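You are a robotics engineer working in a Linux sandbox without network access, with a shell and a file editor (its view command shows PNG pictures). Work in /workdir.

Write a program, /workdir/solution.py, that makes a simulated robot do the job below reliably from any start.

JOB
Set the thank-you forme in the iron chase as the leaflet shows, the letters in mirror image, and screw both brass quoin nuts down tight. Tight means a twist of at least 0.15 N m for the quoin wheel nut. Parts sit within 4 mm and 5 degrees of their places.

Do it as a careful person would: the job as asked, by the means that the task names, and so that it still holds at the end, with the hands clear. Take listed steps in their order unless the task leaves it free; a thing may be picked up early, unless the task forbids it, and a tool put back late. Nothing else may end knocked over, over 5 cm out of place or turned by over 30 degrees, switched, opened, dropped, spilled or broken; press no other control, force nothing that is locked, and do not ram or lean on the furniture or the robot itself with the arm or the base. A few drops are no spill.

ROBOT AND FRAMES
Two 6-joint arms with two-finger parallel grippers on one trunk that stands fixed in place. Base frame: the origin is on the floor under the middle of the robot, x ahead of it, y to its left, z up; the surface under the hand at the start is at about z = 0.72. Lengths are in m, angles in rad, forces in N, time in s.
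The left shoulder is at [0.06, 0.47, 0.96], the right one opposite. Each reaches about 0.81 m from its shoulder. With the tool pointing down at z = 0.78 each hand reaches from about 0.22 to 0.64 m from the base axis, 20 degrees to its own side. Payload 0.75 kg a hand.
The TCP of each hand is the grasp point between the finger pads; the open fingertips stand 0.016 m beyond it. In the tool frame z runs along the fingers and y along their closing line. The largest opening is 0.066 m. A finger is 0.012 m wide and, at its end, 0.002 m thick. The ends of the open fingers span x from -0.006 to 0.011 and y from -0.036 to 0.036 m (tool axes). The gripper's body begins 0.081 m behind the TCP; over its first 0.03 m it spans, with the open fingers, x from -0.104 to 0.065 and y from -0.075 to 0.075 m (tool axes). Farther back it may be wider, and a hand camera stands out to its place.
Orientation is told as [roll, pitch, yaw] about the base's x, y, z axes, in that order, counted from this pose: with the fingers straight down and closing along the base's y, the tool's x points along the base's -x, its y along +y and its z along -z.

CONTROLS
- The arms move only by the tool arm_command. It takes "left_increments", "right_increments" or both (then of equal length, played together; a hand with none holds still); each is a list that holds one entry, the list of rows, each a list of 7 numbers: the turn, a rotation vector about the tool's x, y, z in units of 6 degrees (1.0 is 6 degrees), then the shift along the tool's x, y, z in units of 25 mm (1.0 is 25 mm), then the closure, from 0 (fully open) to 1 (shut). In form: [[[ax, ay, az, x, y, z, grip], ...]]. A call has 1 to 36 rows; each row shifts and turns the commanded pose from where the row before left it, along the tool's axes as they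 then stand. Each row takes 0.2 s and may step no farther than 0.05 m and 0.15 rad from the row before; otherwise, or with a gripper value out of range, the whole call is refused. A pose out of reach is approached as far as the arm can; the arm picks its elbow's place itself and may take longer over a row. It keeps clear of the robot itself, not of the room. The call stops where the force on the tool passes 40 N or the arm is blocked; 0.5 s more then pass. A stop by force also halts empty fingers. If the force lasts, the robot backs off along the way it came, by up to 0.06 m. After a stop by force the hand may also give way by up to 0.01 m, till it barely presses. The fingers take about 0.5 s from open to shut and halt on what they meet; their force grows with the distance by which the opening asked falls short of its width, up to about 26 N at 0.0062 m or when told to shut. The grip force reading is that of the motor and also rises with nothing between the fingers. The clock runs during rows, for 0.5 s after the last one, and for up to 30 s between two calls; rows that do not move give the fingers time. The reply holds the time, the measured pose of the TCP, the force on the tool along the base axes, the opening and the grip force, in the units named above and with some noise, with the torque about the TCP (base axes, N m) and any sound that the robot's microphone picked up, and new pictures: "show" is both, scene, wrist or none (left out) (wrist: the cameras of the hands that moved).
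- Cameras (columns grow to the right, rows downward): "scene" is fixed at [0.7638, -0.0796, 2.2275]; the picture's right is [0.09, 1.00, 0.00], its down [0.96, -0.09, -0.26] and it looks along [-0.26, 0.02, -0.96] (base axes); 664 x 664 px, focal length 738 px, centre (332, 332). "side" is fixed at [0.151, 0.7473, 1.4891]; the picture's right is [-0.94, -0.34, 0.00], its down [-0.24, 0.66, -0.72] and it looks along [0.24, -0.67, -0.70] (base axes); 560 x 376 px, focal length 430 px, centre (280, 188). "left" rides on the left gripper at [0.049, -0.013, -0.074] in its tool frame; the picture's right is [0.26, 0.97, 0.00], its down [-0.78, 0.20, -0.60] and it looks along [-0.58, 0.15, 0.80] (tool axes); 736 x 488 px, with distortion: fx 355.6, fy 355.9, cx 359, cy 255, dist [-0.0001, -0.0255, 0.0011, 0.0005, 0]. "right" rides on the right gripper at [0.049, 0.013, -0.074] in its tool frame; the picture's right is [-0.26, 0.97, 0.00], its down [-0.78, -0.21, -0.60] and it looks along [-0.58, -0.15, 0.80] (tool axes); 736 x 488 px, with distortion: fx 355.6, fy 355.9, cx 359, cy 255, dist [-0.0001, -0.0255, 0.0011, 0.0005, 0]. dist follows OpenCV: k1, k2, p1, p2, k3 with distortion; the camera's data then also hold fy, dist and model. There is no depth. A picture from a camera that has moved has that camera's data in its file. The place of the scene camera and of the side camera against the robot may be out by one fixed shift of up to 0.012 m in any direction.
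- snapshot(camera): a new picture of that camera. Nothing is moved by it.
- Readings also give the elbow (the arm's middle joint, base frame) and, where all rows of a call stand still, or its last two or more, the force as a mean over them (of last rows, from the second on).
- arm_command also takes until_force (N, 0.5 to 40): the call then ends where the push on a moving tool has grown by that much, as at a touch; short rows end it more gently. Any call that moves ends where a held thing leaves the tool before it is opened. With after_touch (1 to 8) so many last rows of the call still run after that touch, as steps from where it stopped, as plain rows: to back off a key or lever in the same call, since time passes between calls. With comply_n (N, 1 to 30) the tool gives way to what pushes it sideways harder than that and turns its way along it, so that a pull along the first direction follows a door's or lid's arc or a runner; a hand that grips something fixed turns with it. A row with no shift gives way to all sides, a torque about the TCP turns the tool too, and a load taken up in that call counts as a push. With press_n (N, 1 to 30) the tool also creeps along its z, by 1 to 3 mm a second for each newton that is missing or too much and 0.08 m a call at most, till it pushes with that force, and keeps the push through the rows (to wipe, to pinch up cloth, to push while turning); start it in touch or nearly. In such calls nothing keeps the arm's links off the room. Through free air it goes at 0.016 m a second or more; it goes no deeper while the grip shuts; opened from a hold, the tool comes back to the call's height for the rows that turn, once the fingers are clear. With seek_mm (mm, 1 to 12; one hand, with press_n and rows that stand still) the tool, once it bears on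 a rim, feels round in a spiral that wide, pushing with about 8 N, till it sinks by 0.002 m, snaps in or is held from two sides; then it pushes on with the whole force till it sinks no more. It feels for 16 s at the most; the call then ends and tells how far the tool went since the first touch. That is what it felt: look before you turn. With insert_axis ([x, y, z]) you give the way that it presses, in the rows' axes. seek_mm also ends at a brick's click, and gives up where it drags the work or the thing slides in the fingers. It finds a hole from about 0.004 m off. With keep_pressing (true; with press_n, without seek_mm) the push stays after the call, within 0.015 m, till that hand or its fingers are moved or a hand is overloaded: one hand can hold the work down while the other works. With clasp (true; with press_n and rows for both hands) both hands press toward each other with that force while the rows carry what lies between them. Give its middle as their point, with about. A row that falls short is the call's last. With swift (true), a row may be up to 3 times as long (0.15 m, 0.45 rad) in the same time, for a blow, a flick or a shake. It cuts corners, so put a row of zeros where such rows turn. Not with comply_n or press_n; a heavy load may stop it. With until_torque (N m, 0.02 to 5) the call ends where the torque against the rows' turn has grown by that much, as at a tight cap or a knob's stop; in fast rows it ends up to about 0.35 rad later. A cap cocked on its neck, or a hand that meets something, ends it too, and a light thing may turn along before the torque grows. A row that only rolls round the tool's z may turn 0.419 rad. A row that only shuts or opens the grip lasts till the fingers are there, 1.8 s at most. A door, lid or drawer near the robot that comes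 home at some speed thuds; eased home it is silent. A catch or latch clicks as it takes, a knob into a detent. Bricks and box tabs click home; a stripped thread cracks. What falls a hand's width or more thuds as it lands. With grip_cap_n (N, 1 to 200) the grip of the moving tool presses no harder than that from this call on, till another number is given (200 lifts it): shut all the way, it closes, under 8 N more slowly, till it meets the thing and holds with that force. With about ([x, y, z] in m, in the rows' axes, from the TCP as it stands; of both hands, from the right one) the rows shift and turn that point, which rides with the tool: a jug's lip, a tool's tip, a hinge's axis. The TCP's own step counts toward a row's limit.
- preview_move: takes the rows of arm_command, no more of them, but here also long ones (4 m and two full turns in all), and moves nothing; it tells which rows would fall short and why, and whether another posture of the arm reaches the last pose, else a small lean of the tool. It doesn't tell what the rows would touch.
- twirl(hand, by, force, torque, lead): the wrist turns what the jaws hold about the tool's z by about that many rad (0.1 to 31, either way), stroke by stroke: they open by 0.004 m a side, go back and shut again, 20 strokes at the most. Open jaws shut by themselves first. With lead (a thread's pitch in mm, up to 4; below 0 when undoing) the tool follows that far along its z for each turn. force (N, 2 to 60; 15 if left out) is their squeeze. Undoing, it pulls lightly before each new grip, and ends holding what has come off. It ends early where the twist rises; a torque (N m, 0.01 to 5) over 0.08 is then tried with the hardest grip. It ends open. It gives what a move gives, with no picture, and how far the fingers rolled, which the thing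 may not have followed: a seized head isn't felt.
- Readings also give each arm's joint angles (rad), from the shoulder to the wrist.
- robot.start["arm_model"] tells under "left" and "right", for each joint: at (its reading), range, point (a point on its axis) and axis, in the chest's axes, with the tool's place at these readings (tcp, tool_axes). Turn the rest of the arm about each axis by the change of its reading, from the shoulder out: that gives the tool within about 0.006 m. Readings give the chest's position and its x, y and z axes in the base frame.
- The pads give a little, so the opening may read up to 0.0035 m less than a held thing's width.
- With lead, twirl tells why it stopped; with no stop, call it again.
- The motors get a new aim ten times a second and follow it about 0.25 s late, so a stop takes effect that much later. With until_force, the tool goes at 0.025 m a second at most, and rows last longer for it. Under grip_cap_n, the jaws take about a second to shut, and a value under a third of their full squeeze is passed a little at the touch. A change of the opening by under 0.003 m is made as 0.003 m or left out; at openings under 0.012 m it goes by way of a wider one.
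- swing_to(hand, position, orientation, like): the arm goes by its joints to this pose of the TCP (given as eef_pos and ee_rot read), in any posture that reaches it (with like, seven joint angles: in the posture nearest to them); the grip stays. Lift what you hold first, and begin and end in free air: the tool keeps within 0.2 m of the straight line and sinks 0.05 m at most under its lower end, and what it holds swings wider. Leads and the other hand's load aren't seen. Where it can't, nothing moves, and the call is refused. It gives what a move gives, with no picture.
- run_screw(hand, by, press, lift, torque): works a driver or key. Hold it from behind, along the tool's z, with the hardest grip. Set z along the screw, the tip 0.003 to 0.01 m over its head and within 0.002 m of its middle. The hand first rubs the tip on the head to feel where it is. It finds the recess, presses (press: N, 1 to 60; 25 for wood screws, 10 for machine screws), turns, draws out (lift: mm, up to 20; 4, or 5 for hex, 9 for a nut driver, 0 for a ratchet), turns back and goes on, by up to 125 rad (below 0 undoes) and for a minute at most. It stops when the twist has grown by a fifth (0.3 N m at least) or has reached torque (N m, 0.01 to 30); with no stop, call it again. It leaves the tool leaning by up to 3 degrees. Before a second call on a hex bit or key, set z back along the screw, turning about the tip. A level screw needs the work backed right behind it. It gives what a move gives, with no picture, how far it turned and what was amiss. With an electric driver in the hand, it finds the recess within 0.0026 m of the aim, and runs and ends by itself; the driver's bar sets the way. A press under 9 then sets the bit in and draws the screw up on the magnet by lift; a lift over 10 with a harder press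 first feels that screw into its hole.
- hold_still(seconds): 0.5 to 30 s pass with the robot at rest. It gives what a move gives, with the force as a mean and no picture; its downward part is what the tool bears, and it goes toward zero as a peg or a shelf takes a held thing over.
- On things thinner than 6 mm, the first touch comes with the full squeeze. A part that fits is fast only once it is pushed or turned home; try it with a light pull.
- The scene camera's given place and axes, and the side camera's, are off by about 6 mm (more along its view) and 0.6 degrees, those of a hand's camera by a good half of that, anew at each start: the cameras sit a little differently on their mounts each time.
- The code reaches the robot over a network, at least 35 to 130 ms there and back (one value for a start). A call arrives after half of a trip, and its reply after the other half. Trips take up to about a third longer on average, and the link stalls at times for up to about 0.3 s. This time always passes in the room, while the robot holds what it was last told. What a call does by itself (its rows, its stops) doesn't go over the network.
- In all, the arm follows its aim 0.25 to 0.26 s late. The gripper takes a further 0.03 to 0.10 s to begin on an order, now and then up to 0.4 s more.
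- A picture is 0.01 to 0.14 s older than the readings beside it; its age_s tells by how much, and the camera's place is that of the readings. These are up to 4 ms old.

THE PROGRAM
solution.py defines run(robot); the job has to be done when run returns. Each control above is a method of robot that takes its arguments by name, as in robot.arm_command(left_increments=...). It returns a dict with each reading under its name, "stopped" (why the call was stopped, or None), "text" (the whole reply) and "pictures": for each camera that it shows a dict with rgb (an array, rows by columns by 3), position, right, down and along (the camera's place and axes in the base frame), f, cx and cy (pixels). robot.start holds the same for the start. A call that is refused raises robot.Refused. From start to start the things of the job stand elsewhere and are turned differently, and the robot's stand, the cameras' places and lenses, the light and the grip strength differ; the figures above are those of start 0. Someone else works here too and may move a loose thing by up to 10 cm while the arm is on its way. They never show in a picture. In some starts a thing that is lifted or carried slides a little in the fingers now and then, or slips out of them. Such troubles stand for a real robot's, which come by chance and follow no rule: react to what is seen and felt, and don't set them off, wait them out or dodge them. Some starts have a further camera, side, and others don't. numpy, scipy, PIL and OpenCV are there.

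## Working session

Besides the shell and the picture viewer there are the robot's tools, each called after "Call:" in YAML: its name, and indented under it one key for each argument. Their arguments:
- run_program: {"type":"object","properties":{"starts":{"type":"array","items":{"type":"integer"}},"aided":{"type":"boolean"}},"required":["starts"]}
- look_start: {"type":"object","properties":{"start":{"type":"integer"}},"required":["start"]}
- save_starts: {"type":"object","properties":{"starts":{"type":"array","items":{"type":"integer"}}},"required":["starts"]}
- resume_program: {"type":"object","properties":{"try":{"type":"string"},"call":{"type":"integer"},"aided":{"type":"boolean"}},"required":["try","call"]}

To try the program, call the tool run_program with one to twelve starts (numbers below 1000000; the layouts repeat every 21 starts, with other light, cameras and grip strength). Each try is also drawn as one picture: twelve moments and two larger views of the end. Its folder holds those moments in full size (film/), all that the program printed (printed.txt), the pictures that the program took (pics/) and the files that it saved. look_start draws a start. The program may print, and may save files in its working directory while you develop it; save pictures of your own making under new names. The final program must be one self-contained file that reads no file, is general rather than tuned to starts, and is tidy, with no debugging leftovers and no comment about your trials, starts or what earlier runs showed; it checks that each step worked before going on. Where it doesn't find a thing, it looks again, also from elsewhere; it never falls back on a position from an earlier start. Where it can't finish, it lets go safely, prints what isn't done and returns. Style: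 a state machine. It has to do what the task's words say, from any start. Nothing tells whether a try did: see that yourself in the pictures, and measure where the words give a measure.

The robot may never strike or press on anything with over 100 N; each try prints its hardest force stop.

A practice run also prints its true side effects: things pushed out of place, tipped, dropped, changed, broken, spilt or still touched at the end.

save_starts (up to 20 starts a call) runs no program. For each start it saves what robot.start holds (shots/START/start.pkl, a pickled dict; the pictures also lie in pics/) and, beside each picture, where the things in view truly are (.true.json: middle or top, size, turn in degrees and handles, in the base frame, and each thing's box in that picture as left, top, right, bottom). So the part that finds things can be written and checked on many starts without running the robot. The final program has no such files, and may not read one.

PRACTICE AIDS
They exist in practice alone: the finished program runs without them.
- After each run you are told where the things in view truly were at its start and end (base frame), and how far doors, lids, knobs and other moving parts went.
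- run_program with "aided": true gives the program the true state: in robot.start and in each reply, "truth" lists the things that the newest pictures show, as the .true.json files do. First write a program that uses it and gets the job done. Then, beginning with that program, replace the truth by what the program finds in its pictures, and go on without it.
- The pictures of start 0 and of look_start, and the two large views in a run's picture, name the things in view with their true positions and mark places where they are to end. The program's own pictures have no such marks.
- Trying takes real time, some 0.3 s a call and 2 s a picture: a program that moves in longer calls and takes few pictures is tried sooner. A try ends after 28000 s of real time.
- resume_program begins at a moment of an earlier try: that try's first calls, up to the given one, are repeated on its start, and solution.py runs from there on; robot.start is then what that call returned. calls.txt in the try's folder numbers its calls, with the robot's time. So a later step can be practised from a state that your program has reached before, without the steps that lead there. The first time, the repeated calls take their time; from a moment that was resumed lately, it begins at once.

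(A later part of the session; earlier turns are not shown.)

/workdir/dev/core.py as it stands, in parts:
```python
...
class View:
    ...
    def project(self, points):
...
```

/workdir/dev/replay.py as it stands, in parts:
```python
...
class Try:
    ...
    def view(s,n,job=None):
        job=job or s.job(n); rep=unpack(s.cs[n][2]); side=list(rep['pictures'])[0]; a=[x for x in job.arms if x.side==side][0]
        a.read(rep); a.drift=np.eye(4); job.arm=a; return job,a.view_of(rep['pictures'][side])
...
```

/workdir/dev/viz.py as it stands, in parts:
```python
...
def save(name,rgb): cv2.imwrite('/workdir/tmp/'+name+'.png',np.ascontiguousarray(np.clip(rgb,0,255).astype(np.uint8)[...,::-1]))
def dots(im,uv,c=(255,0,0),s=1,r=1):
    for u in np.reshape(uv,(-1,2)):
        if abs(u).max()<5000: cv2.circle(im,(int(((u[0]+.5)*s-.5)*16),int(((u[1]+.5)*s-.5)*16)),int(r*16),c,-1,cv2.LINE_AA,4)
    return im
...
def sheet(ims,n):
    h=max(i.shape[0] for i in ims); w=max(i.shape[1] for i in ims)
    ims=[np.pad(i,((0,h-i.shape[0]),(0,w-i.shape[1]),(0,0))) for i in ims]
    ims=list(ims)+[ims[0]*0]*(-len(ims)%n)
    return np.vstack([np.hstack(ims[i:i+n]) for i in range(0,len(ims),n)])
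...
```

```bash
cd /workdir/src; cat 90_job.py
```

```text
# ------------------------------------------------------------------ the job

PARKS = {"left": hand_pose(340, 517, 930, 0.17), "right": hand_pose(340, -517, 930, -0.17)}
# Views of the chase: the spot in it (for the left arm), the camera's distance, the hand's facing and the slant.
CHASE_VIEWS = [((0, 0), 330, 0.0, 0.2), ((0, 0), 270, 1.1, 0.3), ((-40, 40), 190, 2.0, 0.3), ((40, 40), 170, 0.6, 0.1),
               ((-40, -40), 170, -0.5, 0.2), ((0, 0), 270, -1.2, 0.3), ((-40, 40), 200, -2.1, 0.3)]
MOST_SETBACKS = 16
MOST_PUSHES = 10
MOST_STROKES = 45
TIGHT = 0.18


class Job:
    """The state machine. A state is a method that does one step, checks it and returns the next state."""

    def __init__(self, robot):
        self.robot, self.room = robot, Room()
        self.arms = [Arm(robot, side) for side in SHOULDERS]
        self.to_do = forme()
        self.calibration = self.coverage = None
        self.thing = self.plan = None
        self.expected = []
        self.reviewed = False
        self.refusals = self.strokes = self.firm_strokes = 0

    @property
    def slot(self):
        return self.to_do[0]

    @property
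    def goal(self):
        return self.room.chase @ self.slot.pose

    def run(self):
        state = self.prepare
        while state:
            state = self.step(state)
        if self.to_do:
            print("Not done:", ", ".join(slot.kind.name for slot in self.to_do))

    def step(self, state):
        try:
            return state()
        except (Setback, self.robot.Refused) as setback:
            print(f"{state.__name__}: {setback}")
            if not self.to_do or self.slot.setbacks > MOST_SETBACKS + 4:
                return None
            self.slot.setbacks += 1
            return self.recover

    # Moves and looks that several states share.

    def nearest_arm(self, point):
        return min(self.arms, key=lambda arm: length(point - SHOULDERS[arm.side]))

    def park(self, arm):
        if not arm.parked:
            arm.drift = np.eye(4)
            arm.follow(self.room.route(arm, PARKS[arm.side]))
            arm.parked = True

    def travel(self, arm, pose, opening=None):
        """Takes an arm to a pose, with the other one out of its way."""
        for other in self.arms:
            if other is not arm:
                self.park(other)
        self.arm, arm.parked, arm.drift = arm, False, np.eye(4)
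        if opening is not None:
            arm.asked_opening = opening
        arm.follow(self.room.route(arm, pose))
        arm.anchor()

    def view_from_above(self, arm, sights, distance, facing=None, slant=0.0):
        pose = self.room.viewpoint(arm, sights, distance, facing, slant)
        if pose is None:
            return None
        self.travel(arm, pose, FULL_OPENING)
        return arm.look()

    def lift(self, height=HOVER):
        self.arm.glide(raised(self.arm.pose, height))

    def align(self, view):
        """Corrects the arm's pose, and the view's, by where the chase shows."""
        found = fit_pose([view], chase_shape, self.room.chase, [1, 1, 0.6, 0.003, 0.003, 0.003], (6, 5, 4),
                         self.room.boxes() + self.room.studs())
        if found.matched > 25 and found.share > 0.5 and length(found.values[:3]) < 2.5:
            correction = self.room.chase @ inverse(found.pose)
            self.arm.drift, view.pose = correction @ self.arm.drift, correction @ view.pose

    def locate(self, view, reach):
        """Updates the present thing's pose from a view, and says whether it shows well enough."""
        found = max((find_near(view, Thing(self.thing.kind, pose), reach, self.room.obstacles(self.thing))
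                     for pose in [self.thing.pose] + self.expected), key=lambda fitted: fitted.matched * fitted.share)
        sure = found.share > 0.55 and found.matched > 20 and found.doubt[:2].max() < 1.2
        if sure:
            self.thing.pose, self.expected = found.pose, []
        return sure

    def locate_in_chase(self):
        self.arm.grip(FULL_OPENING)
        view = self.arm.look()
        for facing in (0.0, 1.2, -1.2, None):
            if view:
                self.align(view)
                if self.locate(view, 12):
                    return
            if facing is not None:
                view = self.view_from_above(self.arm, self.thing.box.surface(50), 200, facing)
        self.lose()

    def lose(self):
        """Gives up what was known of the present thing, so that it is searched for."""
        self.room.forget(self.thing)
        self.coverage = Coverage(origin(self.thing.pose), [self.room.leaflet])
        self.arm.load, self.expected = None, []
        raise Setback(f"the {self.thing.kind.name} is not where it was")

    def check_hold(self):
        self.thing.pose = self.arm.pose @ self.arm.in_hand
        if not -4.5 < self.arm.opening - self.plan.width < 2:
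            self.lose()

    def look_at_load(self):
        """Finds how the thing sits in the fingers; gives the view with the thing blanked out."""
        arm = self.arm
        view = arm.look()
        self.check_hold()
        found = find_in_hand(view, arm)
        if found.share > 0.5 and found.matched > 15:
            arm.in_hand = inverse(arm.pose) @ found.pose
        view.hide(Box(arm.pose @ arm.in_hand, arm.load.kind.size).surface(50), 6)
        return view

    def hand_for(self, pose):
        return pose @ inverse(self.arm.in_hand)

    def let_go(self):
        arm = self.arm
        self.thing.pose = arm.pose @ arm.in_hand
        arm.grip(self.plan.width + RELEASE)
        arm.load = None
        self.lift()

    # The states.

    def prepare(self):
        """Parks the arms, finds the cameras on the hands, and the chase and the leaflet on the table."""
        for arm in self.arms:
            arm.anchor()
            seen = arm.find_mount(self.robot.start["pictures"][arm.side])
            self.park(arm)
            if not seen:
                arm.find_mount(arm.picture())
        scene = View(self.robot.snapshot(camera="scene")["pictures"]["scene"])
        (chase, chase_score), (leaflet, leaflet_score) = find_chase(scene), find_leaflet(scene)
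        if chase_score < 0.3:
            raise Setback("the chase is not in sight")
        self.room.chase, self.calibration = chase, Calibration(chase)
        if leaflet_score > 0.5:
            self.room.leaflet = leaflet_box(leaflet)
        return self.calibrate

    def calibrate(self):
        """Measures the chase and each arm's joint offsets."""
        room, calibration = self.room, self.calibration
        for arm in self.arms:
            if arm.errors.any():
                continue
            mirror = np.sign(SHOULDERS[arm.side][1])
            views = [self.view_from_above(arm, moved(room.chase, FRAME_BAND.points / 2 + (x, mirror * y, 0)),
                                          distance + 15 * self.slot.setbacks, mirror * facing, slant)
                     for (x, y), distance, facing, slant in CHASE_VIEWS]
            if not calibration.add([view for view in views if view]):
                raise Setback("the views of the chase do not agree")
            chase = calibration.chase_at(calibration.values)
            room.leaflet.pose = shift(*origin(chase - room.chase)) @ room.leaflet.pose
            room.chase = chase
        self.calibration, self.coverage = None, Coverage(origin(room.chase), [room.bed(), room.leaflet])
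        return self.survey

    def scan(self):
        coverage = self.coverage
        spots = coverage.next_spots(self.arm.side)
        view = self.view_from_above(self.nearest_arm(spots.mean(0)), spots, coverage.DISTANCES[coverage.round],
                                    coverage.FACINGS[coverage.round])
        if view:
            coverage.tick_off(self.room.spot(view)[0])

    def survey(self):
        """Looks over the whole table once."""
        self.scan()
        return self.choose if self.coverage.roughly_done() else self.survey

    def choose(self):
        """Takes up the next slot: with the part that is in it already, or with one from the table."""
        if not self.to_do or self.slot.setbacks > MOST_SETBACKS:
            return self.finish
        slot, self.strokes, self.firm_strokes = self.slot, 0, 0
        if slot in self.room.placed:
            self.thing = self.room.placed[slot]
            return {QUOIN: self.check_quoin, NUT: self.screw}.get(slot.kind, self.nudge)
        if not self.reviewed and (slot.kind is QUOIN or slot.setbacks > 1):
            return self.review
        candidates = [thing for thing in self.room.loose if thing.kind is slot.kind]
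        if not candidates:
            return self.search
        self.thing = max(candidates, key=lambda thing: thing.score)
        return self.inspect

    def search(self):
        """Looks at another patch of the table for a part that is missing."""
        if not self.coverage.unseen.any() and not self.coverage.next_round():
            return self.finish
        self.scan()
        return self.choose

    def inspect(self):
        """Makes sure from near by what the part is, how it lies and what lies round it."""
        thing = self.thing
        for facing in (None, 1.0):
            view = self.view_from_above(self.nearest_arm(origin(thing.pose)), thing.box.surface(50),
                                        200 + thing.kind.size[0] / 4, facing)
            found = [other for other in self.room.spot(view)[1] if other.kind is thing.kind] if view else []
            if found:
                self.thing = min(found, key=lambda other: length(origin(other.pose - thing.pose)))
                return self.grasp
        self.lose()

    def grasp(self):
        thing = self.thing
        plan = self.plan = plan_transfer(self.room, self.arms, self.slot, thing)
        arm, thing.pose = plan.arm, plan.pose
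        self.travel(arm, raised(thing.pose @ plan.rock @ plan.grip, HOVER), FULL_OPENING)
        found = find_near(arm.look(), thing, 7, self.room.obstacles(thing))
        if min(found.share - 0.15, found.least_share) < max(0.55 - 0.05 * self.slot.setbacks, 0.35):
            raise Setback("the part does not show under the hand")
        hand = found.pose @ plan.rock @ plan.grip
        above = raised(hand, max(thing.kind.size[2] + 5 - tip_of(plan.grip)[2], 0))
        arm.asked_opening = plan.width + APPROACH
        arm.glide(above)
        arm.settle(above, 2.5)
        if not arm.descend(hand):
            raise Setback("the fingers do not get down beside the part")
        arm.settle(hand, 2, 2)
        arm.grip(0)
        arm.load, arm.in_hand = thing, centred(inverse(arm.pose) @ found.pose @ plan.rock, plan.grip)
        self.check_hold()
        if find_in_hand(arm.look(), arm).share < 0.45 - 0.05 * self.slot.setbacks:
            self.lose()
        self.room.forget(thing)
        self.lift()
        self.look_at_load()
        self.refusals = 0
        return self.carry

    def carry(self):
        """Takes the load to its slot; or to a free spot, if it needs another grip or the slot keeps refusing it."""
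        lay_aside = self.refusals >= (2 if self.slot.kind not in (QUOIN, NUT) else 4) or self.slot.setbacks > MOST_SETBACKS
        self.plan = plan_delivery(self.room, self.slot, self.plan, lay_aside)
        self.travel(self.arm, raised(self.hand_for(self.plan.target), HOVER - 6))
        self.check_hold()
        if self.plan.staged:
            self.reviewed &= not lay_aside
            return self.stage
        self.refusals += 1
        return {QUOIN: self.seat_quoin, NUT: self.start_nut}.get(self.slot.kind, self.set_down)

    def stage(self):
        """Lays the part on the table, to be taken again with another grip or by the other arm."""
        self.look_at_load()
        if not self.arm.descend(self.hand_for(raised(self.plan.target, -0.5))):
            self.room.taken.append(Box(self.plan.target, self.thing.kind.size))
            raise Setback("something lies on the spot")
        self.let_go()
        self.thing.pose, self.thing.score = self.plan.target, 1.0
        self.room.loose.append(self.thing)
        return self.choose

    def line_up(self, height):
        """Brings the load this far over its set-down, by a fresh look at it and at the chase."""
        self.align(self.look_at_load())
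        hand = raised(self.hand_for(self.plan.target), height)
        self.arm.glide(hand)
        self.arm.settle(hand, 1.5)

    def leave_in_chase(self, pose):
        self.let_go()
        self.thing.pose = pose
        self.room.placed[self.slot] = self.thing
        return self.choose

    def set_down(self):
        """Lays the part on the chase's bed, near its slot."""
        self.line_up(25)
        if not self.arm.descend(raised(self.hand_for(self.plan.target), -0.5)):
            raise Setback("the part does not get down to the bed")
        self.check_hold()
        self.reviewed = False
        return self.leave_in_chase(level(*origin(self.thing.pose)[:2], BED, heading(self.thing.pose)))

    def nudge(self):
        """Pushes the part towards the far left corner, a stroke at a time, until it sits in its slot."""
        thing, room = self.thing, self.room
        self.locate_in_chase()
        gaps = gaps_to(room.chase, thing, self.goal)
        for axis in np.argsort(-gaps):
            if gaps[axis] > self.slot.play + 0.15 * max(0, self.strokes - 4) and self.strokes < MOST_PUSHES:
                push = plan_push(room, self.arms, thing, self.goal, axis, min(4 + self.strokes, 9))
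                if push:
                    self.push(push)
                    return self.nudge
        if gaps.max() > 3.5 and self.strokes == MOST_PUSHES:
            raise Setback("the part does not go into its slot")
        for slot, other in room.placed.items():
            if other is not thing and other.overlaps(thing):
                other.pose = room.chase @ slot.pose
        return self.next_slot

    def push(self, push):
        arm = push.arm
        self.strokes += 1
        self.travel(arm, raised(push.start, 24), push.opening)
        arm.settle(raised(push.start, 24), 2.5)
        if arm.descend(push.start):
            arm.glide(push.end, 2.5, free=False)
            self.expected = [push.outcome]
            back = origin(push.start - push.end)
            arm.glide(shift(*back * min(1, 11 / length(back))) @ push.end, free=False)
        self.lift()

    def review(self):
        """Looks the forme over; every part that is not at home in its slot is taken up again."""
        room, astray = self.room, []
        sights = moved(room.chase, FRAME_BAND.points * 0.8)
        view = self.view_from_above(self.nearest_arm(origin(room.chase)), sights, 240)
        if view:
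            self.align(view)
            for slot, self.thing in room.placed.items():
                if slot.kind not in (QUOIN, NUT):
                    self.expected = [room.chase @ slot.pose]
                    if not self.locate(view, 4) or gaps_to(room.chase, self.thing, room.chase @ slot.pose).max() > slot.play:
                        astray.append(slot)
        self.to_do, self.expected, self.reviewed = astray + self.to_do, [], True
        return self.choose

    def seat_quoin(self):
        """Lowers the quoin over its stud."""
        self.line_up(22)
        if not self.arm.peck(raised(self.hand_for(self.plan.target), 8), 14, lambda miss: miss[2] < 3.5, 4):
            raise Setback("the quoin does not go over its stud")
        return self.sink_quoin

    def sink_quoin(self):
        """Lowers the quoin in beside the forme as far as the fingers can follow, and lets it drop home."""
        arm = self.arm
        for yaw in (0, 0, 0.007, -0.007, 0.014, -0.014):
            hand = self.hand_for(self.plan.target @ turn(2, yaw))
            arm.glide(raised(hand, 9), 5, free=False)
            arm.descend(raised(hand, -1))
            self.align(self.look_at_load())
            if moved(arm.pose @ arm.in_hand, QUOIN_ENDS)[:, 2].max() < BED + WALL - 1.5:
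                return self.leave_in_chase(self.goal)
        raise Setback("the quoin does not go in beside the forme")

    def check_quoin(self):
        self.locate_in_chase()
        return self.next_slot

    def start_nut(self):
        """Stands the nut on its stud and turns it on, so far that a light pull does not lift it."""
        arm, seat = self.arm, self.goal
        self.line_up(14)
        hand = self.hand_for(self.plan.target)
        if not arm.peck(hand, 14, lambda miss: length(miss[:2]) < 1.3 + 0.1 * self.refusals):
            raise Setback("the nut does not come down on its stud")
        arm.follow(seat @ turn(2, -np.linspace(0, NUT_START, 10)) @ inverse(seat) @ hand, free=False)
        turned_on = arm.pose
        arm.glide(raised(turned_on, 7), free=False)
        if arm.height_over(turned_on) > 3.5:
            raise Setback("the nut does not take the thread")
        arm.glide(turned_on, free=False)
        return self.leave_in_chase(raised(seat, 8))

    def nut_height(self):
        """How high the nut stands on its stud, or None if it takes a look from elsewhere to tell."""
        view = self.arm.look()
        self.align(view)
        found = find_on_stud(view, self.goal)
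        if found.share < 0.6 or found.matched < 15:
            return None
        self.thing.pose = found.pose
        return origin(found.pose - self.goal)[2]

    def screw(self):
        """Gives the nut one stroke, until it is down on the quoin and has twice held against the twist."""
        nut, seat = self.thing, self.goal
        arm, hands = plan_stroke(self.room, self.arms, nut, seat)
        above = raised(hands, origin(nut.pose - seat)[2] + 9)
        for index in (0, len(hands) // 2, -1):
            self.travel(arm, above[index], NUT_OPENING)
            height = self.nut_height()
            if height is not None:
                break
        else:
            self.lose()
        if self.firm_strokes >= 2 and height < 3:
            self.lift()
            return self.next_slot
        if self.strokes >= MOST_STROKES:
            raise Setback("the nut does not go down")
        self.strokes += 1
        if index:
            self.travel(arm, above[0])
        hands = raised(hands, max(0, height - 1))
        arm.descend(hands[0])
        arm.settle(hands[0], 2.5)
        if arm.miss(hands[0]) < 4:
            arm.grip(0)
            if abs(arm.opening - NUT.size[1]) < 3.5:
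                firm = arm.wring(hands, TIGHT, len(hands) if height > 1.8 else 3)
                self.firm_strokes = self.firm_strokes + 1 if firm else 0
            arm.grip(NUT_OPENING)
            arm.anchor()
        return self.screw

    def next_slot(self):
        self.to_do.pop(0)
        return self.choose

    def recover(self):
        """Gets the hand clear after a setback and goes on from what it holds."""
        arm = self.arm
        if not arm.load:
            arm.grip(min(arm.opening + RELEASE, FULL_OPENING))
        self.lift(max(0, TABLE + 55 - tip_of(arm.pose)[2]))
        arm.anchor()
        if self.coverage is None:
            if self.slot.setbacks > MOST_SETBACKS:
                return self.finish
            return self.calibrate if self.calibration else self.prepare
        if arm.load:
            self.check_hold()
            return self.carry
        return self.choose

    def finish(self):
        for arm in self.arms:
            self.park(arm)


def run(robot):
    Job(robot).run()
```

```bash
cd /workdir/dev; cat hook.py opt.py replay.py viz.py lg.py ed.py build.py resume.py
```

```text
import pickle, time, traceback, io, zlib, base64
np.set_printoptions(precision=1, suppress=True, linewidth=200)


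class Recorder:
    """Development aid: keeps every reply so that a try can be replayed."""
    def __init__(self, robot):
        self.robot, self.start, self.Refused = robot, robot.start, robot.Refused
        self.file = open('calls.pkl', 'wb'); self.n = 0; self.truth = {}; self.last = robot.start
        self.keep('start', {}, robot.start)
    def keep(self, name, args, reply):
        r = dict(reply) if isinstance(reply, dict) else reply
        if isinstance(r, dict) and 'time_s' in r: self.last = reply
        if isinstance(r, dict) and name != 'start':
            for l in r.get('text', '').split('\n'):
                if l and l != 'taken' and not l.startswith(('left_', 'right_', 'left joints', 'right joints', 'time', 'chest', 'truth', 'stops so far')): log('   >> #%d' % self.n, l[:200])
        if isinstance(r, dict) and r.get('pictures'):
            r['pictures'] = {k: dict(p, rgb=cv2.imencode('.png', p['rgb'])[1]) for k, p in r['pictures'].items()}
        pickle.dump((name, args, r), self.file); self.file.flush()
    def __getattr__(self, name):
        def call(**args):
            self.n += 1
            try: reply = getattr(self.robot, name)(**args)
            except self.Refused as e:
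                self.keep(name, args, str(e)); raise
            self.keep(name, args, reply)
            return reply
        return call


def freeze(job, extra=None):
    class P(pickle.Pickler):
        def persistent_id(s, o):
            if o is job.robot: return 'robot'
            if isinstance(o, Kind): return o.name
            if isinstance(o, np.ndarray) and o.ndim == 3 and o.shape[0] > 300 and o.shape[2] == 3: return 'none'
            if isinstance(o, Calibration): return 'none'
            if isinstance(o, type) and globals().get(o.__name__) is o: return 'class ' + o.__name__
    f = io.BytesIO(); P(f).dump(({k: v for k, v in vars(job).items() if not callable(v)}, extra)); return zlib.compress(f.getvalue())


def thaw(blob, robot):
    class U(pickle.Unpickler):
        def persistent_load(s, k):
            if k.startswith('class '): return globals()[k[6:]]
            return robot if k == 'robot' else None if k == 'none' else [x for x in KINDS if x.name == k][0]
    d, extra = U(io.BytesIO(zlib.decompress(blob))).load(); job = Job(robot); vars(job).update(d); return job, extra


LOG = None
def log(*a):
    if LOG: print(*a, file=LOG, flush=True)
def xyw(P): return '%.1f %.1f %.1f %.1fd' % (*origin(P), np.degrees(heading(P)))
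def tilt_of(P): return round(float(np.degrees(np.arccos(min(1, abs(P[2, 2]))))))


def instrument(job):
    rb = job.robot; G = globals(); states = open('states.pkl', 'wb')
    def truth_of(thing):
        best = None
        for t in rb.last.get('truth') or []:
            c = np.array(t['centre']) * 1000; d = c - origin(thing @ shift(0, 0, 7))
            if best is None or length(d[:2]) < length(best[0][:2]): best = d, t
        return '' if best is None or length(best[0][:2]) > 15 else ' true-fit %s z%.1f %.1fd' % (best[0][:2], best[1]['foot_top_z'][0] * 1000 - origin(thing)[2], wrap(best[1]['yaw'] - np.degrees(heading(thing)), 90))
    def wrapf(name, after):
        f = G[name]
        def g(*a, **k):
            r = f(*a, **k); after(r, *a, **k); return r
        G[name] = g
    wrapf('find_near', lambda r, v, t, *a: log('   #%d near' % rb.n, t.kind.name, 'sh %.2f n %d' % (r.share, r.matched), 'moved', untwist(inverse(t.pose) @ r.pose) * [1, 1, 1, 57, 57, 57], 'doubt', r.doubt[:3], truth_of(r.pose)))
    wrapf('find_in_hand', lambda r, v, a: log('   #%d in hand sh %.2f n %d' % (rb.n, r.share, r.matched), r.values * [1, 1, 1, 57, 57, 57], 'open %.1f' % a.opening, truth_of(r.pose)))
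    wrapf('plan_transfer', lambda p, *a: log('   plan', p.arm.side, 'tilt', tilt_of(p.grip), 'tip', tip_of(p.grip), 'w', p.width, 'rock %d' % tilt_of(p.rock) * (tilt_of(p.rock) > 0), 'staged' if p.staged else 'gap %s' % origin(job.goal - p.target)[:2], xyw(p.target)))
    wrapf('plan_push', lambda p, room, arms, t, goal, axis, *a: log('   push axis', axis, 'gaps', gaps_to(room.chase, t, goal), *(['NONE'] if p is None else [p.arm.side, 'tilt', tilt_of(p.start), 'open', p.opening, 'stroke %.1f' % length(origin(p.end - p.start))])))
    def wrapm(cls, name, after, before=lambda *a, **k: None):
        f = getattr(cls, name)
        def g(*a, **k):
            b = before(*a, **k); r = f(*a, **k); after(b, r, *a, **k); return r
        setattr(cls, name, g)
    wrapm(Arm, 'settle', lambda b, r, a, T, *x: log('     settle %.1f -> %.1f in %d' % (b[0], a.miss(T), rb.n - b[1])), lambda a, T, *x: (a.miss(T), rb.n))
    F = lambda a: np.array(a.reply[a.side + '_contact_force'])
    wrapm(Arm, 'follow', lambda b, r, a, T, *x, **k: k.get('free', True) or log('     #%d contact miss' % rb.n, tip_of(a.pose) - tip_of(T[-1]), 'F', F(a), 'tq %.2f' % a.torque, 'op %.1f' % a.opening, 'q3 %.2f' % a.joints[2]))
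    wrapf('find_on_stud', lambda r, v, seat: log('   #%d on stud' % rb.n, origin(inverse(seat) @ r.pose), 'sh %.2f n %d' % (r.share, r.matched)))
    wrapf('plan_stroke', lambda r, *a: job.strokes or log('   stroke', r[0].side, len(r[1]), 'tilt', tilt_of(r[1][0])))
    wrapf('plan_delivery', lambda p, room, slot, old, aside: np.allclose(p.target, old.target) or log('   delivery', 'staged' if p.staged else 'gap %s' % origin(job.goal - p.target)[:2], xyw(p.target)))
    wrapm(Arm, 'wring', lambda b, r, a, *x: log('     wring', r, 'tq %.2f' % a.torque, 'J6 turned %.2f' % (a.joints[5] - b)), lambda a, *x: a.joints[5])
    wrapm(Job, 'align', lambda b, r, j, v: log('     align', tip_of(j.arm.pose) - b), lambda j, v: tip_of(j.arm.pose))
    wrapm(Room, 'spot', lambda b, r, *a: log('   #%d spot' % rb.n, ' '.join('%s:%.2f' % (t.kind.name[:3], t.score) for t in r[1])))
    step = job.step
    def logged(state):
        log('#%d t%.0f cpu%.0f %s %s' % (rb.n, rb.last['time_s'], time.process_time(), state.__name__, job.slot.kind.name if job.to_do else ''))
        pickle.dump((rb.n, state.__name__, freeze(job)), states); states.flush()
        return step(state)
    job.step = logged


def run(robot):
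    global LOG
    LOG = open('log.txt', 'w'); robot = Recorder(robot); G = globals(); real = print
    G['print'] = lambda *a, **k: (real(*a, **k), k or real('!! #%d' % robot.n, *a, file=LOG, flush=True))
    if 'RESUME' in G:
        job, first = thaw(base64.b64decode(RESUME[1]), robot)[0], RESUME[0]
        if 'before' in G: before(job)
    else:
        job, first = Job(robot), 'prepare'
        if 'choose_slots' in G: job.to_do = choose_slots(job)
    instrument(job)
    try:
        state = getattr(job, first)
        while state: state = job.step(state)
        print('to do', len(job.to_do))
        pickle.dump((robot.n, 'end', freeze(job)), open('states.pkl', 'ab'))
        if 'after' in G: after(job)
    except Exception:
        traceback.print_exc(); log(traceback.format_exc())
SHORT = {0.3479: 0, 0.2817: 1, 0.356: 12, 0.4122: 19}
def is_short(job): return job.robot.start['left_eef_pos'][0] in SHORT
def choose_slots(job): return job.to_do[15:] if is_short(job) else job.to_do
MOST_SETBACKS = 6

def after(job):
    if not is_short(job): return
    job.to_do = [s for s in job.room.placed if s.kind is NUT]
    while job.to_do:
        nut = job.thing = job.room.placed[job.slot]; seat = job.goal
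        arm, hands = plan_stroke(job.room, job.arms, nut, seat); hands = hands[len(hands) // 2 - 2:][:4]
        def take(hand):
            job.travel(arm, raised(hand, 9), NUT_OPENING); h = job.nut_height()
            arm.descend(hand); arm.settle(hand, 2.5); return h
        for way, thr in [(1, 0.1), (1, 0.2), (1, 0.25), (1, 0.3), (1, 0.35), (1, 0.45), (0, 0.3), (-1, 0.1), (-1, 0.15), (-1, 0.2), (-1, 0.3)]:
            try:
                if way:
                    h = take(hands[::way][0]); arm.grip(0); t0 = arm.torque
                    r = arm.wring(hands[::way], thr, 3)
                    log('EXP way', way, 'thr', thr, r, 'tq %.2f -> %.2f' % (t0, arm.torque), 'grip', arm.reply[arm.side + '_gripper_force'], 'h', h, 'tilt', tilt_of(hands[0]))
                elif tilt_of(hands[0]) < 4:
                    take(hands[0] @ shift(2.5, 0, 0))
                    rep = job.robot.twirl(hand=arm.side, by=0.5, force=40, torque=thr, lead=1.25); arm.read(rep); arm.aim = arm.reading
                    log('EXP twirl', thr, [l for l in rep['text'].split('\n') if not l.startswith(('left_', 'right_', 'truth', 'chest', 'time'))])
            except (Setback, job.robot.Refused) as e: log('EXP way', way, thr, 'setback', e)
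            arm.grip(NUT_OPENING); arm.anchor()
        job.lift(); job.to_do.pop(0)
"""Helpers to look into a recorded try."""
from fake import *
import core,viz,io,zlib,sys
src=open('/workdir/dev/hook.py').read(); exec(src[:src.index('LOG = None')],core.__dict__)
np.set_printoptions(precision=1,suppress=True,linewidth=200)
class Try:
    def __init__(s,run):
        s.run=run; s.cs=calls(run); s.states=[]
        with open(f'/workdir/runs/{run}/states.pkl','rb') as f:
            while True:
                try: s.states.append(pickle.load(f))
                except EOFError: break
    def job(s,n,after=False):
        """The job as it entered the state in which call n was made (or the next state)."""
        k=max(i for i,x in enumerate(s.states) if x[0]<n)+after
        r=Holder(); r.start=unpack(s.cs[0][2]); r.Refused=Exception; return core.thaw(s.states[k][2],r)[0]
    def view(s,n,job=None):
        job=job or s.job(n); rep=unpack(s.cs[n][2]); side=list(rep['pictures'])[0]; a=[x for x in job.arms if x.side==side][0]
        a.read(rep); a.drift=np.eye(4); job.arm=a; return job,a.view_of(rep['pictures'][side])
    def blob(s,n,name=None):
        import base64
        x=[x for x in s.states if x[0]==n and name in (None,x[1])][-1]; return x[1],base64.b64encode(x[2]).decode()
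def edges_pic(v,shape,pose,blockers=(),reach=4,im=None,s=1):
    im=viz.pic(v,s) if im is None else im; o=visible_outline(v,shape,pose,blockers).placed(pose)
    if len(o.points):
        px,nr,ok=v.edges(o,reach); p=v.project(o.points); good=ok&(length(px-p)<1.4); viz.dots(im,p[good],(0,255,0),s,1); viz.dots(im,p[~good],(255,0,0),s,1)
    return im
def state(T,n,name=None):
    x=[x for x in T.states if x[0]==n and name in (None,x[1])][0]
    r=Holder(); r.start=unpack(T.cs[0][2]); r.Refused=Exception; return core.thaw(x[2],r)[0]
import numpy as np, cv2
def save(name,rgb): cv2.imwrite('/workdir/tmp/'+name+'.png',np.ascontiguousarray(np.clip(rgb,0,255).astype(np.uint8)[...,::-1]))
def dots(im,uv,c=(255,0,0),s=1,r=1):
    for u in np.reshape(uv,(-1,2)):
        if abs(u).max()<5000: cv2.circle(im,(int(((u[0]+.5)*s-.5)*16),int(((u[1]+.5)*s-.5)*16)),int(r*16),c,-1,cv2.LINE_AA,4)
    return im
def pic(v,s=1,gain=1.3):
    im=np.clip(v.rgb*gain,0,255).astype(np.uint8)
    c,_=cv2.findContours(v.free,cv2.RETR_LIST,cv2.CHAIN_APPROX_SIMPLE); cv2.drawContours(im,c,-1,(0,0,255),1)
    return cv2.resize(im,None,fx=s,fy=s,interpolation=cv2.INTER_CUBIC) if s!=1 else im
def sheet(ims,n):
    h=max(i.shape[0] for i in ims); w=max(i.shape[1] for i in ims)
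    ims=[np.pad(i,((0,h-i.shape[0]),(0,w-i.shape[1]),(0,0))) for i in ims]
    ims=list(ims)+[ims[0]*0]*(-len(ims)%n)
    return np.vstack([np.hstack(ims[i:i+n]) for i in range(0,len(ims),n)])
def plot(series,w=480,h=320,xr=None,yr=None,title='',line=False):
    im=np.full((h,w,3),255,np.uint8); X=np.concatenate([np.ravel(s[0]) for s in series]); Y=np.concatenate([np.ravel(s[1]) for s in series])
    xr=xr or (X.min(),X.max()); yr=yr or (Y.min(),Y.max())
    f=lambda x,y:(int(30+(x-xr[0])/(xr[1]-xr[0]+1e-9)*(w-40)),int(h-20-(y-yr[0])/(yr[1]-yr[0]+1e-9)*(h-35)))
    for ax,r in enumerate((xr,yr)):
        st=10**np.floor(np.log10((r[1]-r[0])/2+1e-9)); st*=2 if (r[1]-r[0])/st>12 else 1
        for t in np.arange(np.ceil(r[0]/st),r[1]/st+1e-6)*st:
            a,b=(f(t,yr[0]),f(t,yr[1])) if ax==0 else (f(xr[0],t),f(xr[1],t)); cv2.line(im,a,b,(150,)*3 if abs(t)<1e-9 else (228,)*3)
            cv2.putText(im,f'{t:g}',(a[0]-8,h-5) if ax==0 else (0,a[1]+3),0,.35,(0,0,0))
    cols=[(220,0,0),(0,150,0),(0,0,230),(200,140,0),(160,0,180),(0,170,190),(0,0,0),(130,130,130)]
    for k,(x,y) in enumerate(series):
        P=[f(a,b) for a,b in zip(np.ravel(x),np.ravel(y))]
        for p in P: cv2.circle(im,p,2,cols[k%8],-1)
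        if line and P: cv2.polylines(im,[np.array(P,np.int32)],False,cols[k%8])
    cv2.putText(im,title,(35,12),0,.45,(0,0,0)); return im
"""lg.py RUN FROM TO [short]: the log between two call numbers, compact."""
import re,sys
def show(run,a,b,short=False):
    n=0; out=[]
    for l in open(f'/workdir/runs/{run}/log.txt'):
        l=re.sub(r'\s+',' ',l.strip()); m=re.search(r'#(\d+)',l)
        if m: n=int(m.group(1))
        if not a<=n<=b or 'stops so far' in l or l.startswith('>>') and 'stopped' in l: continue
        if re.match(r'#\d+ t\d+',l):
            w=l.split()
            if w[3] in('choose','next_slot','carry','survey','search'): continue
            out.append('\n%s %s %s:'%(w[0],w[3],w[4][:5] if len(w)>4 else '')); continue
        if short and l.startswith(('align','settle')): continue
        if ' spot' in l[:12] and short: continue
        l=re.sub(r'^#\d+ ','',l).replace('contact miss ','').replace('[ ','[').replace(' ]',']'); l=re.sub(r' doubt \[.*?\]','',l)
        if short: l=re.sub(r' q3 [\d.]+| sh [\d.]+ n \d+| true-fit.*','',l)
        out.append(l[:150 if not l.startswith('!!') else 90]+' |')
    print(' '.join(out))
if __name__=='__main__': show(sys.argv[1],int(sys.argv[2]),int(sys.argv[3]),len(sys.argv)>4)
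def sub(f,a,b):
    f='/workdir/'+f if '/' in f else '/workdir/src/'+f
    s=open(f).read(); assert s.count(a)==1,(f,a[:60],s.count(a)); open(f,'w').write(s.replace(a,b))
def between(f,a,b,new):
    """Replaces from a up to (not including) b."""
    f='/workdir/'+f if '/' in f else '/workdir/src/'+f
    s=open(f).read(); assert s.count(a)==1,(f,a[:60],s.count(a)); i=s.index(a); j=s.index(b,i+1) if b else len(s); open(f,'w').write(s[:i]+new+s[j:])
import glob,sys
def core(): return '\n\n'.join(open(f).read().strip('\n')+'\n' for f in sorted(glob.glob('/workdir/src/*.py')))
if __name__=='__main__':
    s=core()
    open('/workdir/dev/core.py','w').write(s)
    if len(sys.argv)>1:
        for f in sys.argv[1:]:
            if f!='final': s+='\n\n'+open('/workdir/dev/'+f).read()
        open('/workdir/solution.py','w').write(s)
"""resume.py RUN STATECALL [STATE] extra.py...: builds a solution that goes on from a recorded state."""
from replay import *
import build
T=Try(sys.argv[1]); rest=sys.argv[3:]; name=rest.pop(0) if rest and not rest[0].endswith('.py') else None
n=int(sys.argv[2]); x=[x for x in T.states if x[0]==n and name in (None,x[1])][0]
import base64
open('/workdir/solution.py','w').write(build.core()+'\n\n'+open('hook.py').read()+'\nRESUME = %r\n'%((x[1],base64.b64encode(x[2]).decode()),)+''.join('\n'+open(f).read() for f in rest)); print(x[1])
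```

```bash
cd /workdir/dev; export OMP_NUM_THREADS=1 OPENBLAS_NUM_THREADS=1; cat fake.py; cat t21.py t41.py; ls ../runs | tail -15; ls ../shots | tr '\n' ' '; cat > t53.py <<'E'
from replay import *
T=Try('017_start8'); ims=[]
for n in (708,711,1535,1538):
    job,v=T.view(n); im=viz.pic(v)
    y=np.arange(0,600,10.)
    for x,z,c in ((180,720,(255,0,0)),(180,802,(255,120,0)),(167,720,(0,255,0))):
        viz.dots(im,v.project(np.c_[np.full_like(y,x),y,np.full_like(y,z)]),c)
    print(n,v.eye); ims.append(im)
viz.save('a',viz.sheet(ims,2))
E
python t53.py
```

```text
from core import *
import core, pickle
def calls(run):
    out=[]
    with open(f'/workdir/runs/{run}/calls.pkl','rb') as f:
        while True:
            try: out.append(pickle.load(f))
            except (EOFError,pickle.UnpicklingError): return out
def unpack(r):
    if isinstance(r,dict) and r.get('pictures'):
        r=dict(r); r['pictures']={k:dict(p,rgb=cv2.imdecode(p['rgb'],1)) for k,p in r['pictures'].items()}
    return r
class Ideal:
    class Refused(Exception): pass
    def __init__(s,start):
        s.start=start; s.r=dict(start); s.T={k:Arm(s,k).reading for k in SHOULDERS}; s.t=0
    def snapshot(s,camera): return s.r
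    def arm_command(s,**k):
        for side in SHOULDERS:
            for row in k.get(side+'_increments',[[]])[0]:
                assert length(np.array(row[:3]))*ROW_TURN<.15 and length(np.array(row[3:6]))*25<50
                s.T[side]=s.T[side]@twist(np.r_[np.array(row[3:6])*25,np.array(row[:3])*ROW_TURN]); s.r[side+'_grip_width']=.066*(1-row[6]); s.t+=.2
            s.r[side+'_eef_pos']=origin(s.T[side])/1000; s.r[side+'_ee_rot']=Rotation.from_matrix((s.T[side]@DOWN)[:3,:3]).as_euler('xyz')
        s.r['stopped']=None; s.t+=.5
        return dict(s.r)
class Holder: pass
def dataset(run):
    cs=calls(run); tags=pickle.load(open(f'/workdir/runs/{run}/tags.pkl','rb')); r=Holder(); r.start=unpack(cs[0][2])
    A={s:Arm(r,s) for s in SHOULDERS}
    for s,a in A.items(): a.find_mount(r.start["pictures"][s])
    def views(test,side=None):
        out=[]
        for n,s,t in tags:
            if s!='scene' and test(t) and side in (None,s):
                d=unpack(cs[n][2]); A[s].read(d); v=A[s].view_of(d['pictures'][s]); v.tag=t; v.truth=d.get('truth'); v.n=n; out.append(v)
        return out
    scene=[View(unpack(cs[n][2])['pictures']['scene']) for n,s,t in tags if s=='scene'][0]
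    return A,views,scene
def joint_log(run):
    cs=calls(run); r=Holder(); r.start=cs[0][2]; A={s:Arm(r,s) for s in SHOULDERS}; out=[]
    for n,(name,k,rep) in enumerate(cs):
        if name=='swing_to' and not isinstance(rep,str):
            A[k['hand']].aim=frame(Rotation.from_euler('xyz',k['orientation']).as_matrix()@DOWN[:3,:3],np.array(k['position'])*1000); A[k['hand']].read(rep)
        if name!='arm_command' or isinstance(rep,str): continue
        for s,a in A.items():
            if s+'_increments' not in k: continue
            aims=[backward(s,a.aim)]
            for row in k[s+'_increments'][0]:
                a.aim=a.aim@twist(np.r_[np.array(row[3:6])*25,np.array(row[:3])*ROW_TURN]); aims.append(backward(s,a.aim))
            q0=a.joints; a.read(rep); out.append(dict(n=n,side=s,aims=np.array(aims),q0=q0,q=a.joints,t=rep['time_s'],force=a.force,raw=np.array(rep[s+'_joint angles'])[[0,1,3,4,5,6]]*([-1,1,1,-1,1,-1] if s=='left' else 1),show='show' in k))
            if rep['stopped']: a.aim=a.reading
    return out
import os
def calibrated(run):
    A,views,scene=dataset(run); f=f'/workdir/tmp/cal_{run}.pkl'
    if not os.path.exists(f):
        C=Calibration(find_chase(scene)[0])
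        for s in A: ok=C.add(views(lambda t:t=='chase',s)); print(run,s,ok,round(C.found.share,2),np.round(C.values*1000)[2:])
        pickle.dump((C.chase_at(C.values),{s:A[s].errors for s in A}),open(f,'wb'))
    T,E=pickle.load(open(f,'rb'))
    for s in A: A[s].errors=E[s]
    return A,views,scene,T
RUNS=['007_start%d'%k for k in (0,3,8,10,12,19)]+['008_start%d'%k for k in (0,10,19)]
def ortho(v,T,rx,ry,res):
    x,y=np.meshgrid(-span(rx,res),-span(ry,res),indexing='ij')
    P=moved(T,np.stack([x,y,0*x],-1).reshape(-1,3)).reshape(x.shape+(3,))
    return v.colours(P)*v.sample(v.free,v.project(P))[...,None]
def kind_of(name):
    if 'letter' in name: return BLOCKS[name.split()[2].upper()]
    return {'wood heart':BLOCKS['heart'],'wide furni':WIDE,'narrow fur':NARROW,'reglet str':REGLET,'quoin bar':QUOIN}.get(name[:10],NUT)
def true_things(truth):
    out=[]
    for t in truth:
        k=kind_of(t['name']); sz=t['size']; out.append(Thing(k,level(*np.array(t['centre'][:2])*1000,t['foot_top_z'][0]*1000,np.radians(t['yaw']+(90 if sz[1]>sz[0] else 0)))))
    return out
def room_of(scene,T):
    room=Room(); room.chase=T; r,_=find_chase(scene); room.leaflet=leaflet_box(shift(*origin(T-r))@find_leaflet(scene)[0]); return room
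def draw(v,things,s=1):
    import viz
    im=viz.pic(v,s)
    for t in things:
        viz.dots(im,v.project(moved(t.pose,visible_outline(v,t.kind.shape,t.pose).points)),(0,255,0),s,.8)
        cv2.putText(im,f'{t.kind.name[:3]}{t.score:.2f}',tuple((v.project(origin(t.pose))*s+[8,-12]).astype(int).tolist()),0,.45,(255,255,0))
    return im
from fake import *
from common import load
import json,time,sys,glob
np.set_printoptions(precision=1,suppress=True,linewidth=200)
def setup(i):
    r=Holder(); r.start=load(i); arms=[Arm(r,s) for s in SHOULDERS]; v=View(r.start['pictures']['scene']); room=Room(); room.chase=find_chase(v)[0]; room.leaflet=leaflet_box(find_leaflet(v)[0])
    T=json.load(open(glob.glob(f'/workdir/shots/{i}/pics/*scene.true.json')[0])); T=T if isinstance(T,list) else [x for x in T.values() if isinstance(x,list)][0]
    room.loose=true_things(T); return room,arms
def tilt(P): return round(np.degrees(np.arccos(-P[2,2])))
def dry(i):
    room,arms=setup(i); t0=time.time(); out=[f'{i} {origin(room.chase)[:2]}']
    for slot in forme():
        c=[t for t in room.loose if t.kind is slot.kind]
        thing=c[0] if c else Thing(slot.kind,level(450,330 if slot.kind.size[0]<100 else -640,720,.3)); s=slot.kind.name[:3]+':'
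        try:
          for k in range(4):
            p=plan_transfer(room,arms,slot,thing); s+=f'{p.arm.side[0]}{tilt(p.grip)}'+(f'o{abs(tip_of(p.grip)[0]):.0f}' if abs(tip_of(p.grip)[0])>9 else ''); thing.pose=p.target
            for a in arms: a.parked=a is not p.arm
            if not p.staged: break
            s+='>'
        except Setback: s+='FAIL'
        goal=room.chase@slot.pose; room.forget(thing); room.placed[slot]=thing
        if slot.kind not in (QUOIN,NUT) and 'FAIL' not in s:
            d=origin(inverse(room.chase)@goal-inverse(room.chase)@thing.pose); s+=f'({d[0]:.0f},{d[1]:.0f})'
            for ax in np.argsort(-d[:2]):
                q=plan_push(room,arms,thing,goal,ax,3); s+='NONE' if q is None else f'{q.arm.side[0]}{tilt(q.start)}'; thing.pose=room.chase@shift(*(d*np.eye(3)[ax]))@inverse(room.chase)@thing.pose
        thing.pose=goal; out.append(s)
    return ' '.join(out)+f' {time.time()-t0:.0f}s'
if __name__=='__main__':
    from multiprocessing import Pool
    for s in Pool(2).imap(dry,map(int,sys.argv[1:])): print(s,flush=True)
from replay import *
from core import *
import re
for run in sys.argv[1:]:
    T=Try(run); n=int(re.search(r'!! #(\d+) grasp: no way',open(f'/workdir/runs/{run}/log.txt').read()).group(1)); j=state(T,n,'grasp')
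    print(run,n,[(t.kind.name[:5],origin(t.pose)[:2].round().tolist(),round(np.degrees(heading(t.pose))),round(t.score,2),'*'*(t is j.thing)) for t in j.room.loose])
    g=grips_for(j.thing.kind)
    for a in j.arms:
        for p in twins(j.thing):
            s=a.strain(p@g.poses); c=g.clearance(p,APPROACH,j.room.obstacles(j.thing)); print(a.side,round(length((origin(j.thing.pose)-SHOULDERS[a.side])[:2])),np.isfinite(s).sum(),(c>0.5).sum(),(np.isfinite(s)&(c>.5)).sum())
    print('leaflet',origin(j.room.leaflet.pose),np.degrees(heading(j.room.leaflet.pose)))
016_start3
016_start5
016_start7
017_start0
017_start1
017_start10
017_start11
017_start12
017_start13
017_start19
017_start2
017_start4
017_start6
017_start8
017_start9
0 1 10 11 12 13 14 15 16 17 18 19 2 21 22 23 24 25 26 27 28 29 3 30 31 32 33 34 35 36 37 38 39 4 40 5 6 7 8 9 708 [198.2 240.  944.8]
711 [196.1 241.4 942.5]
1535 [194.2 237.2 940.4]
1538 [192.5 238.3 942.6]
```

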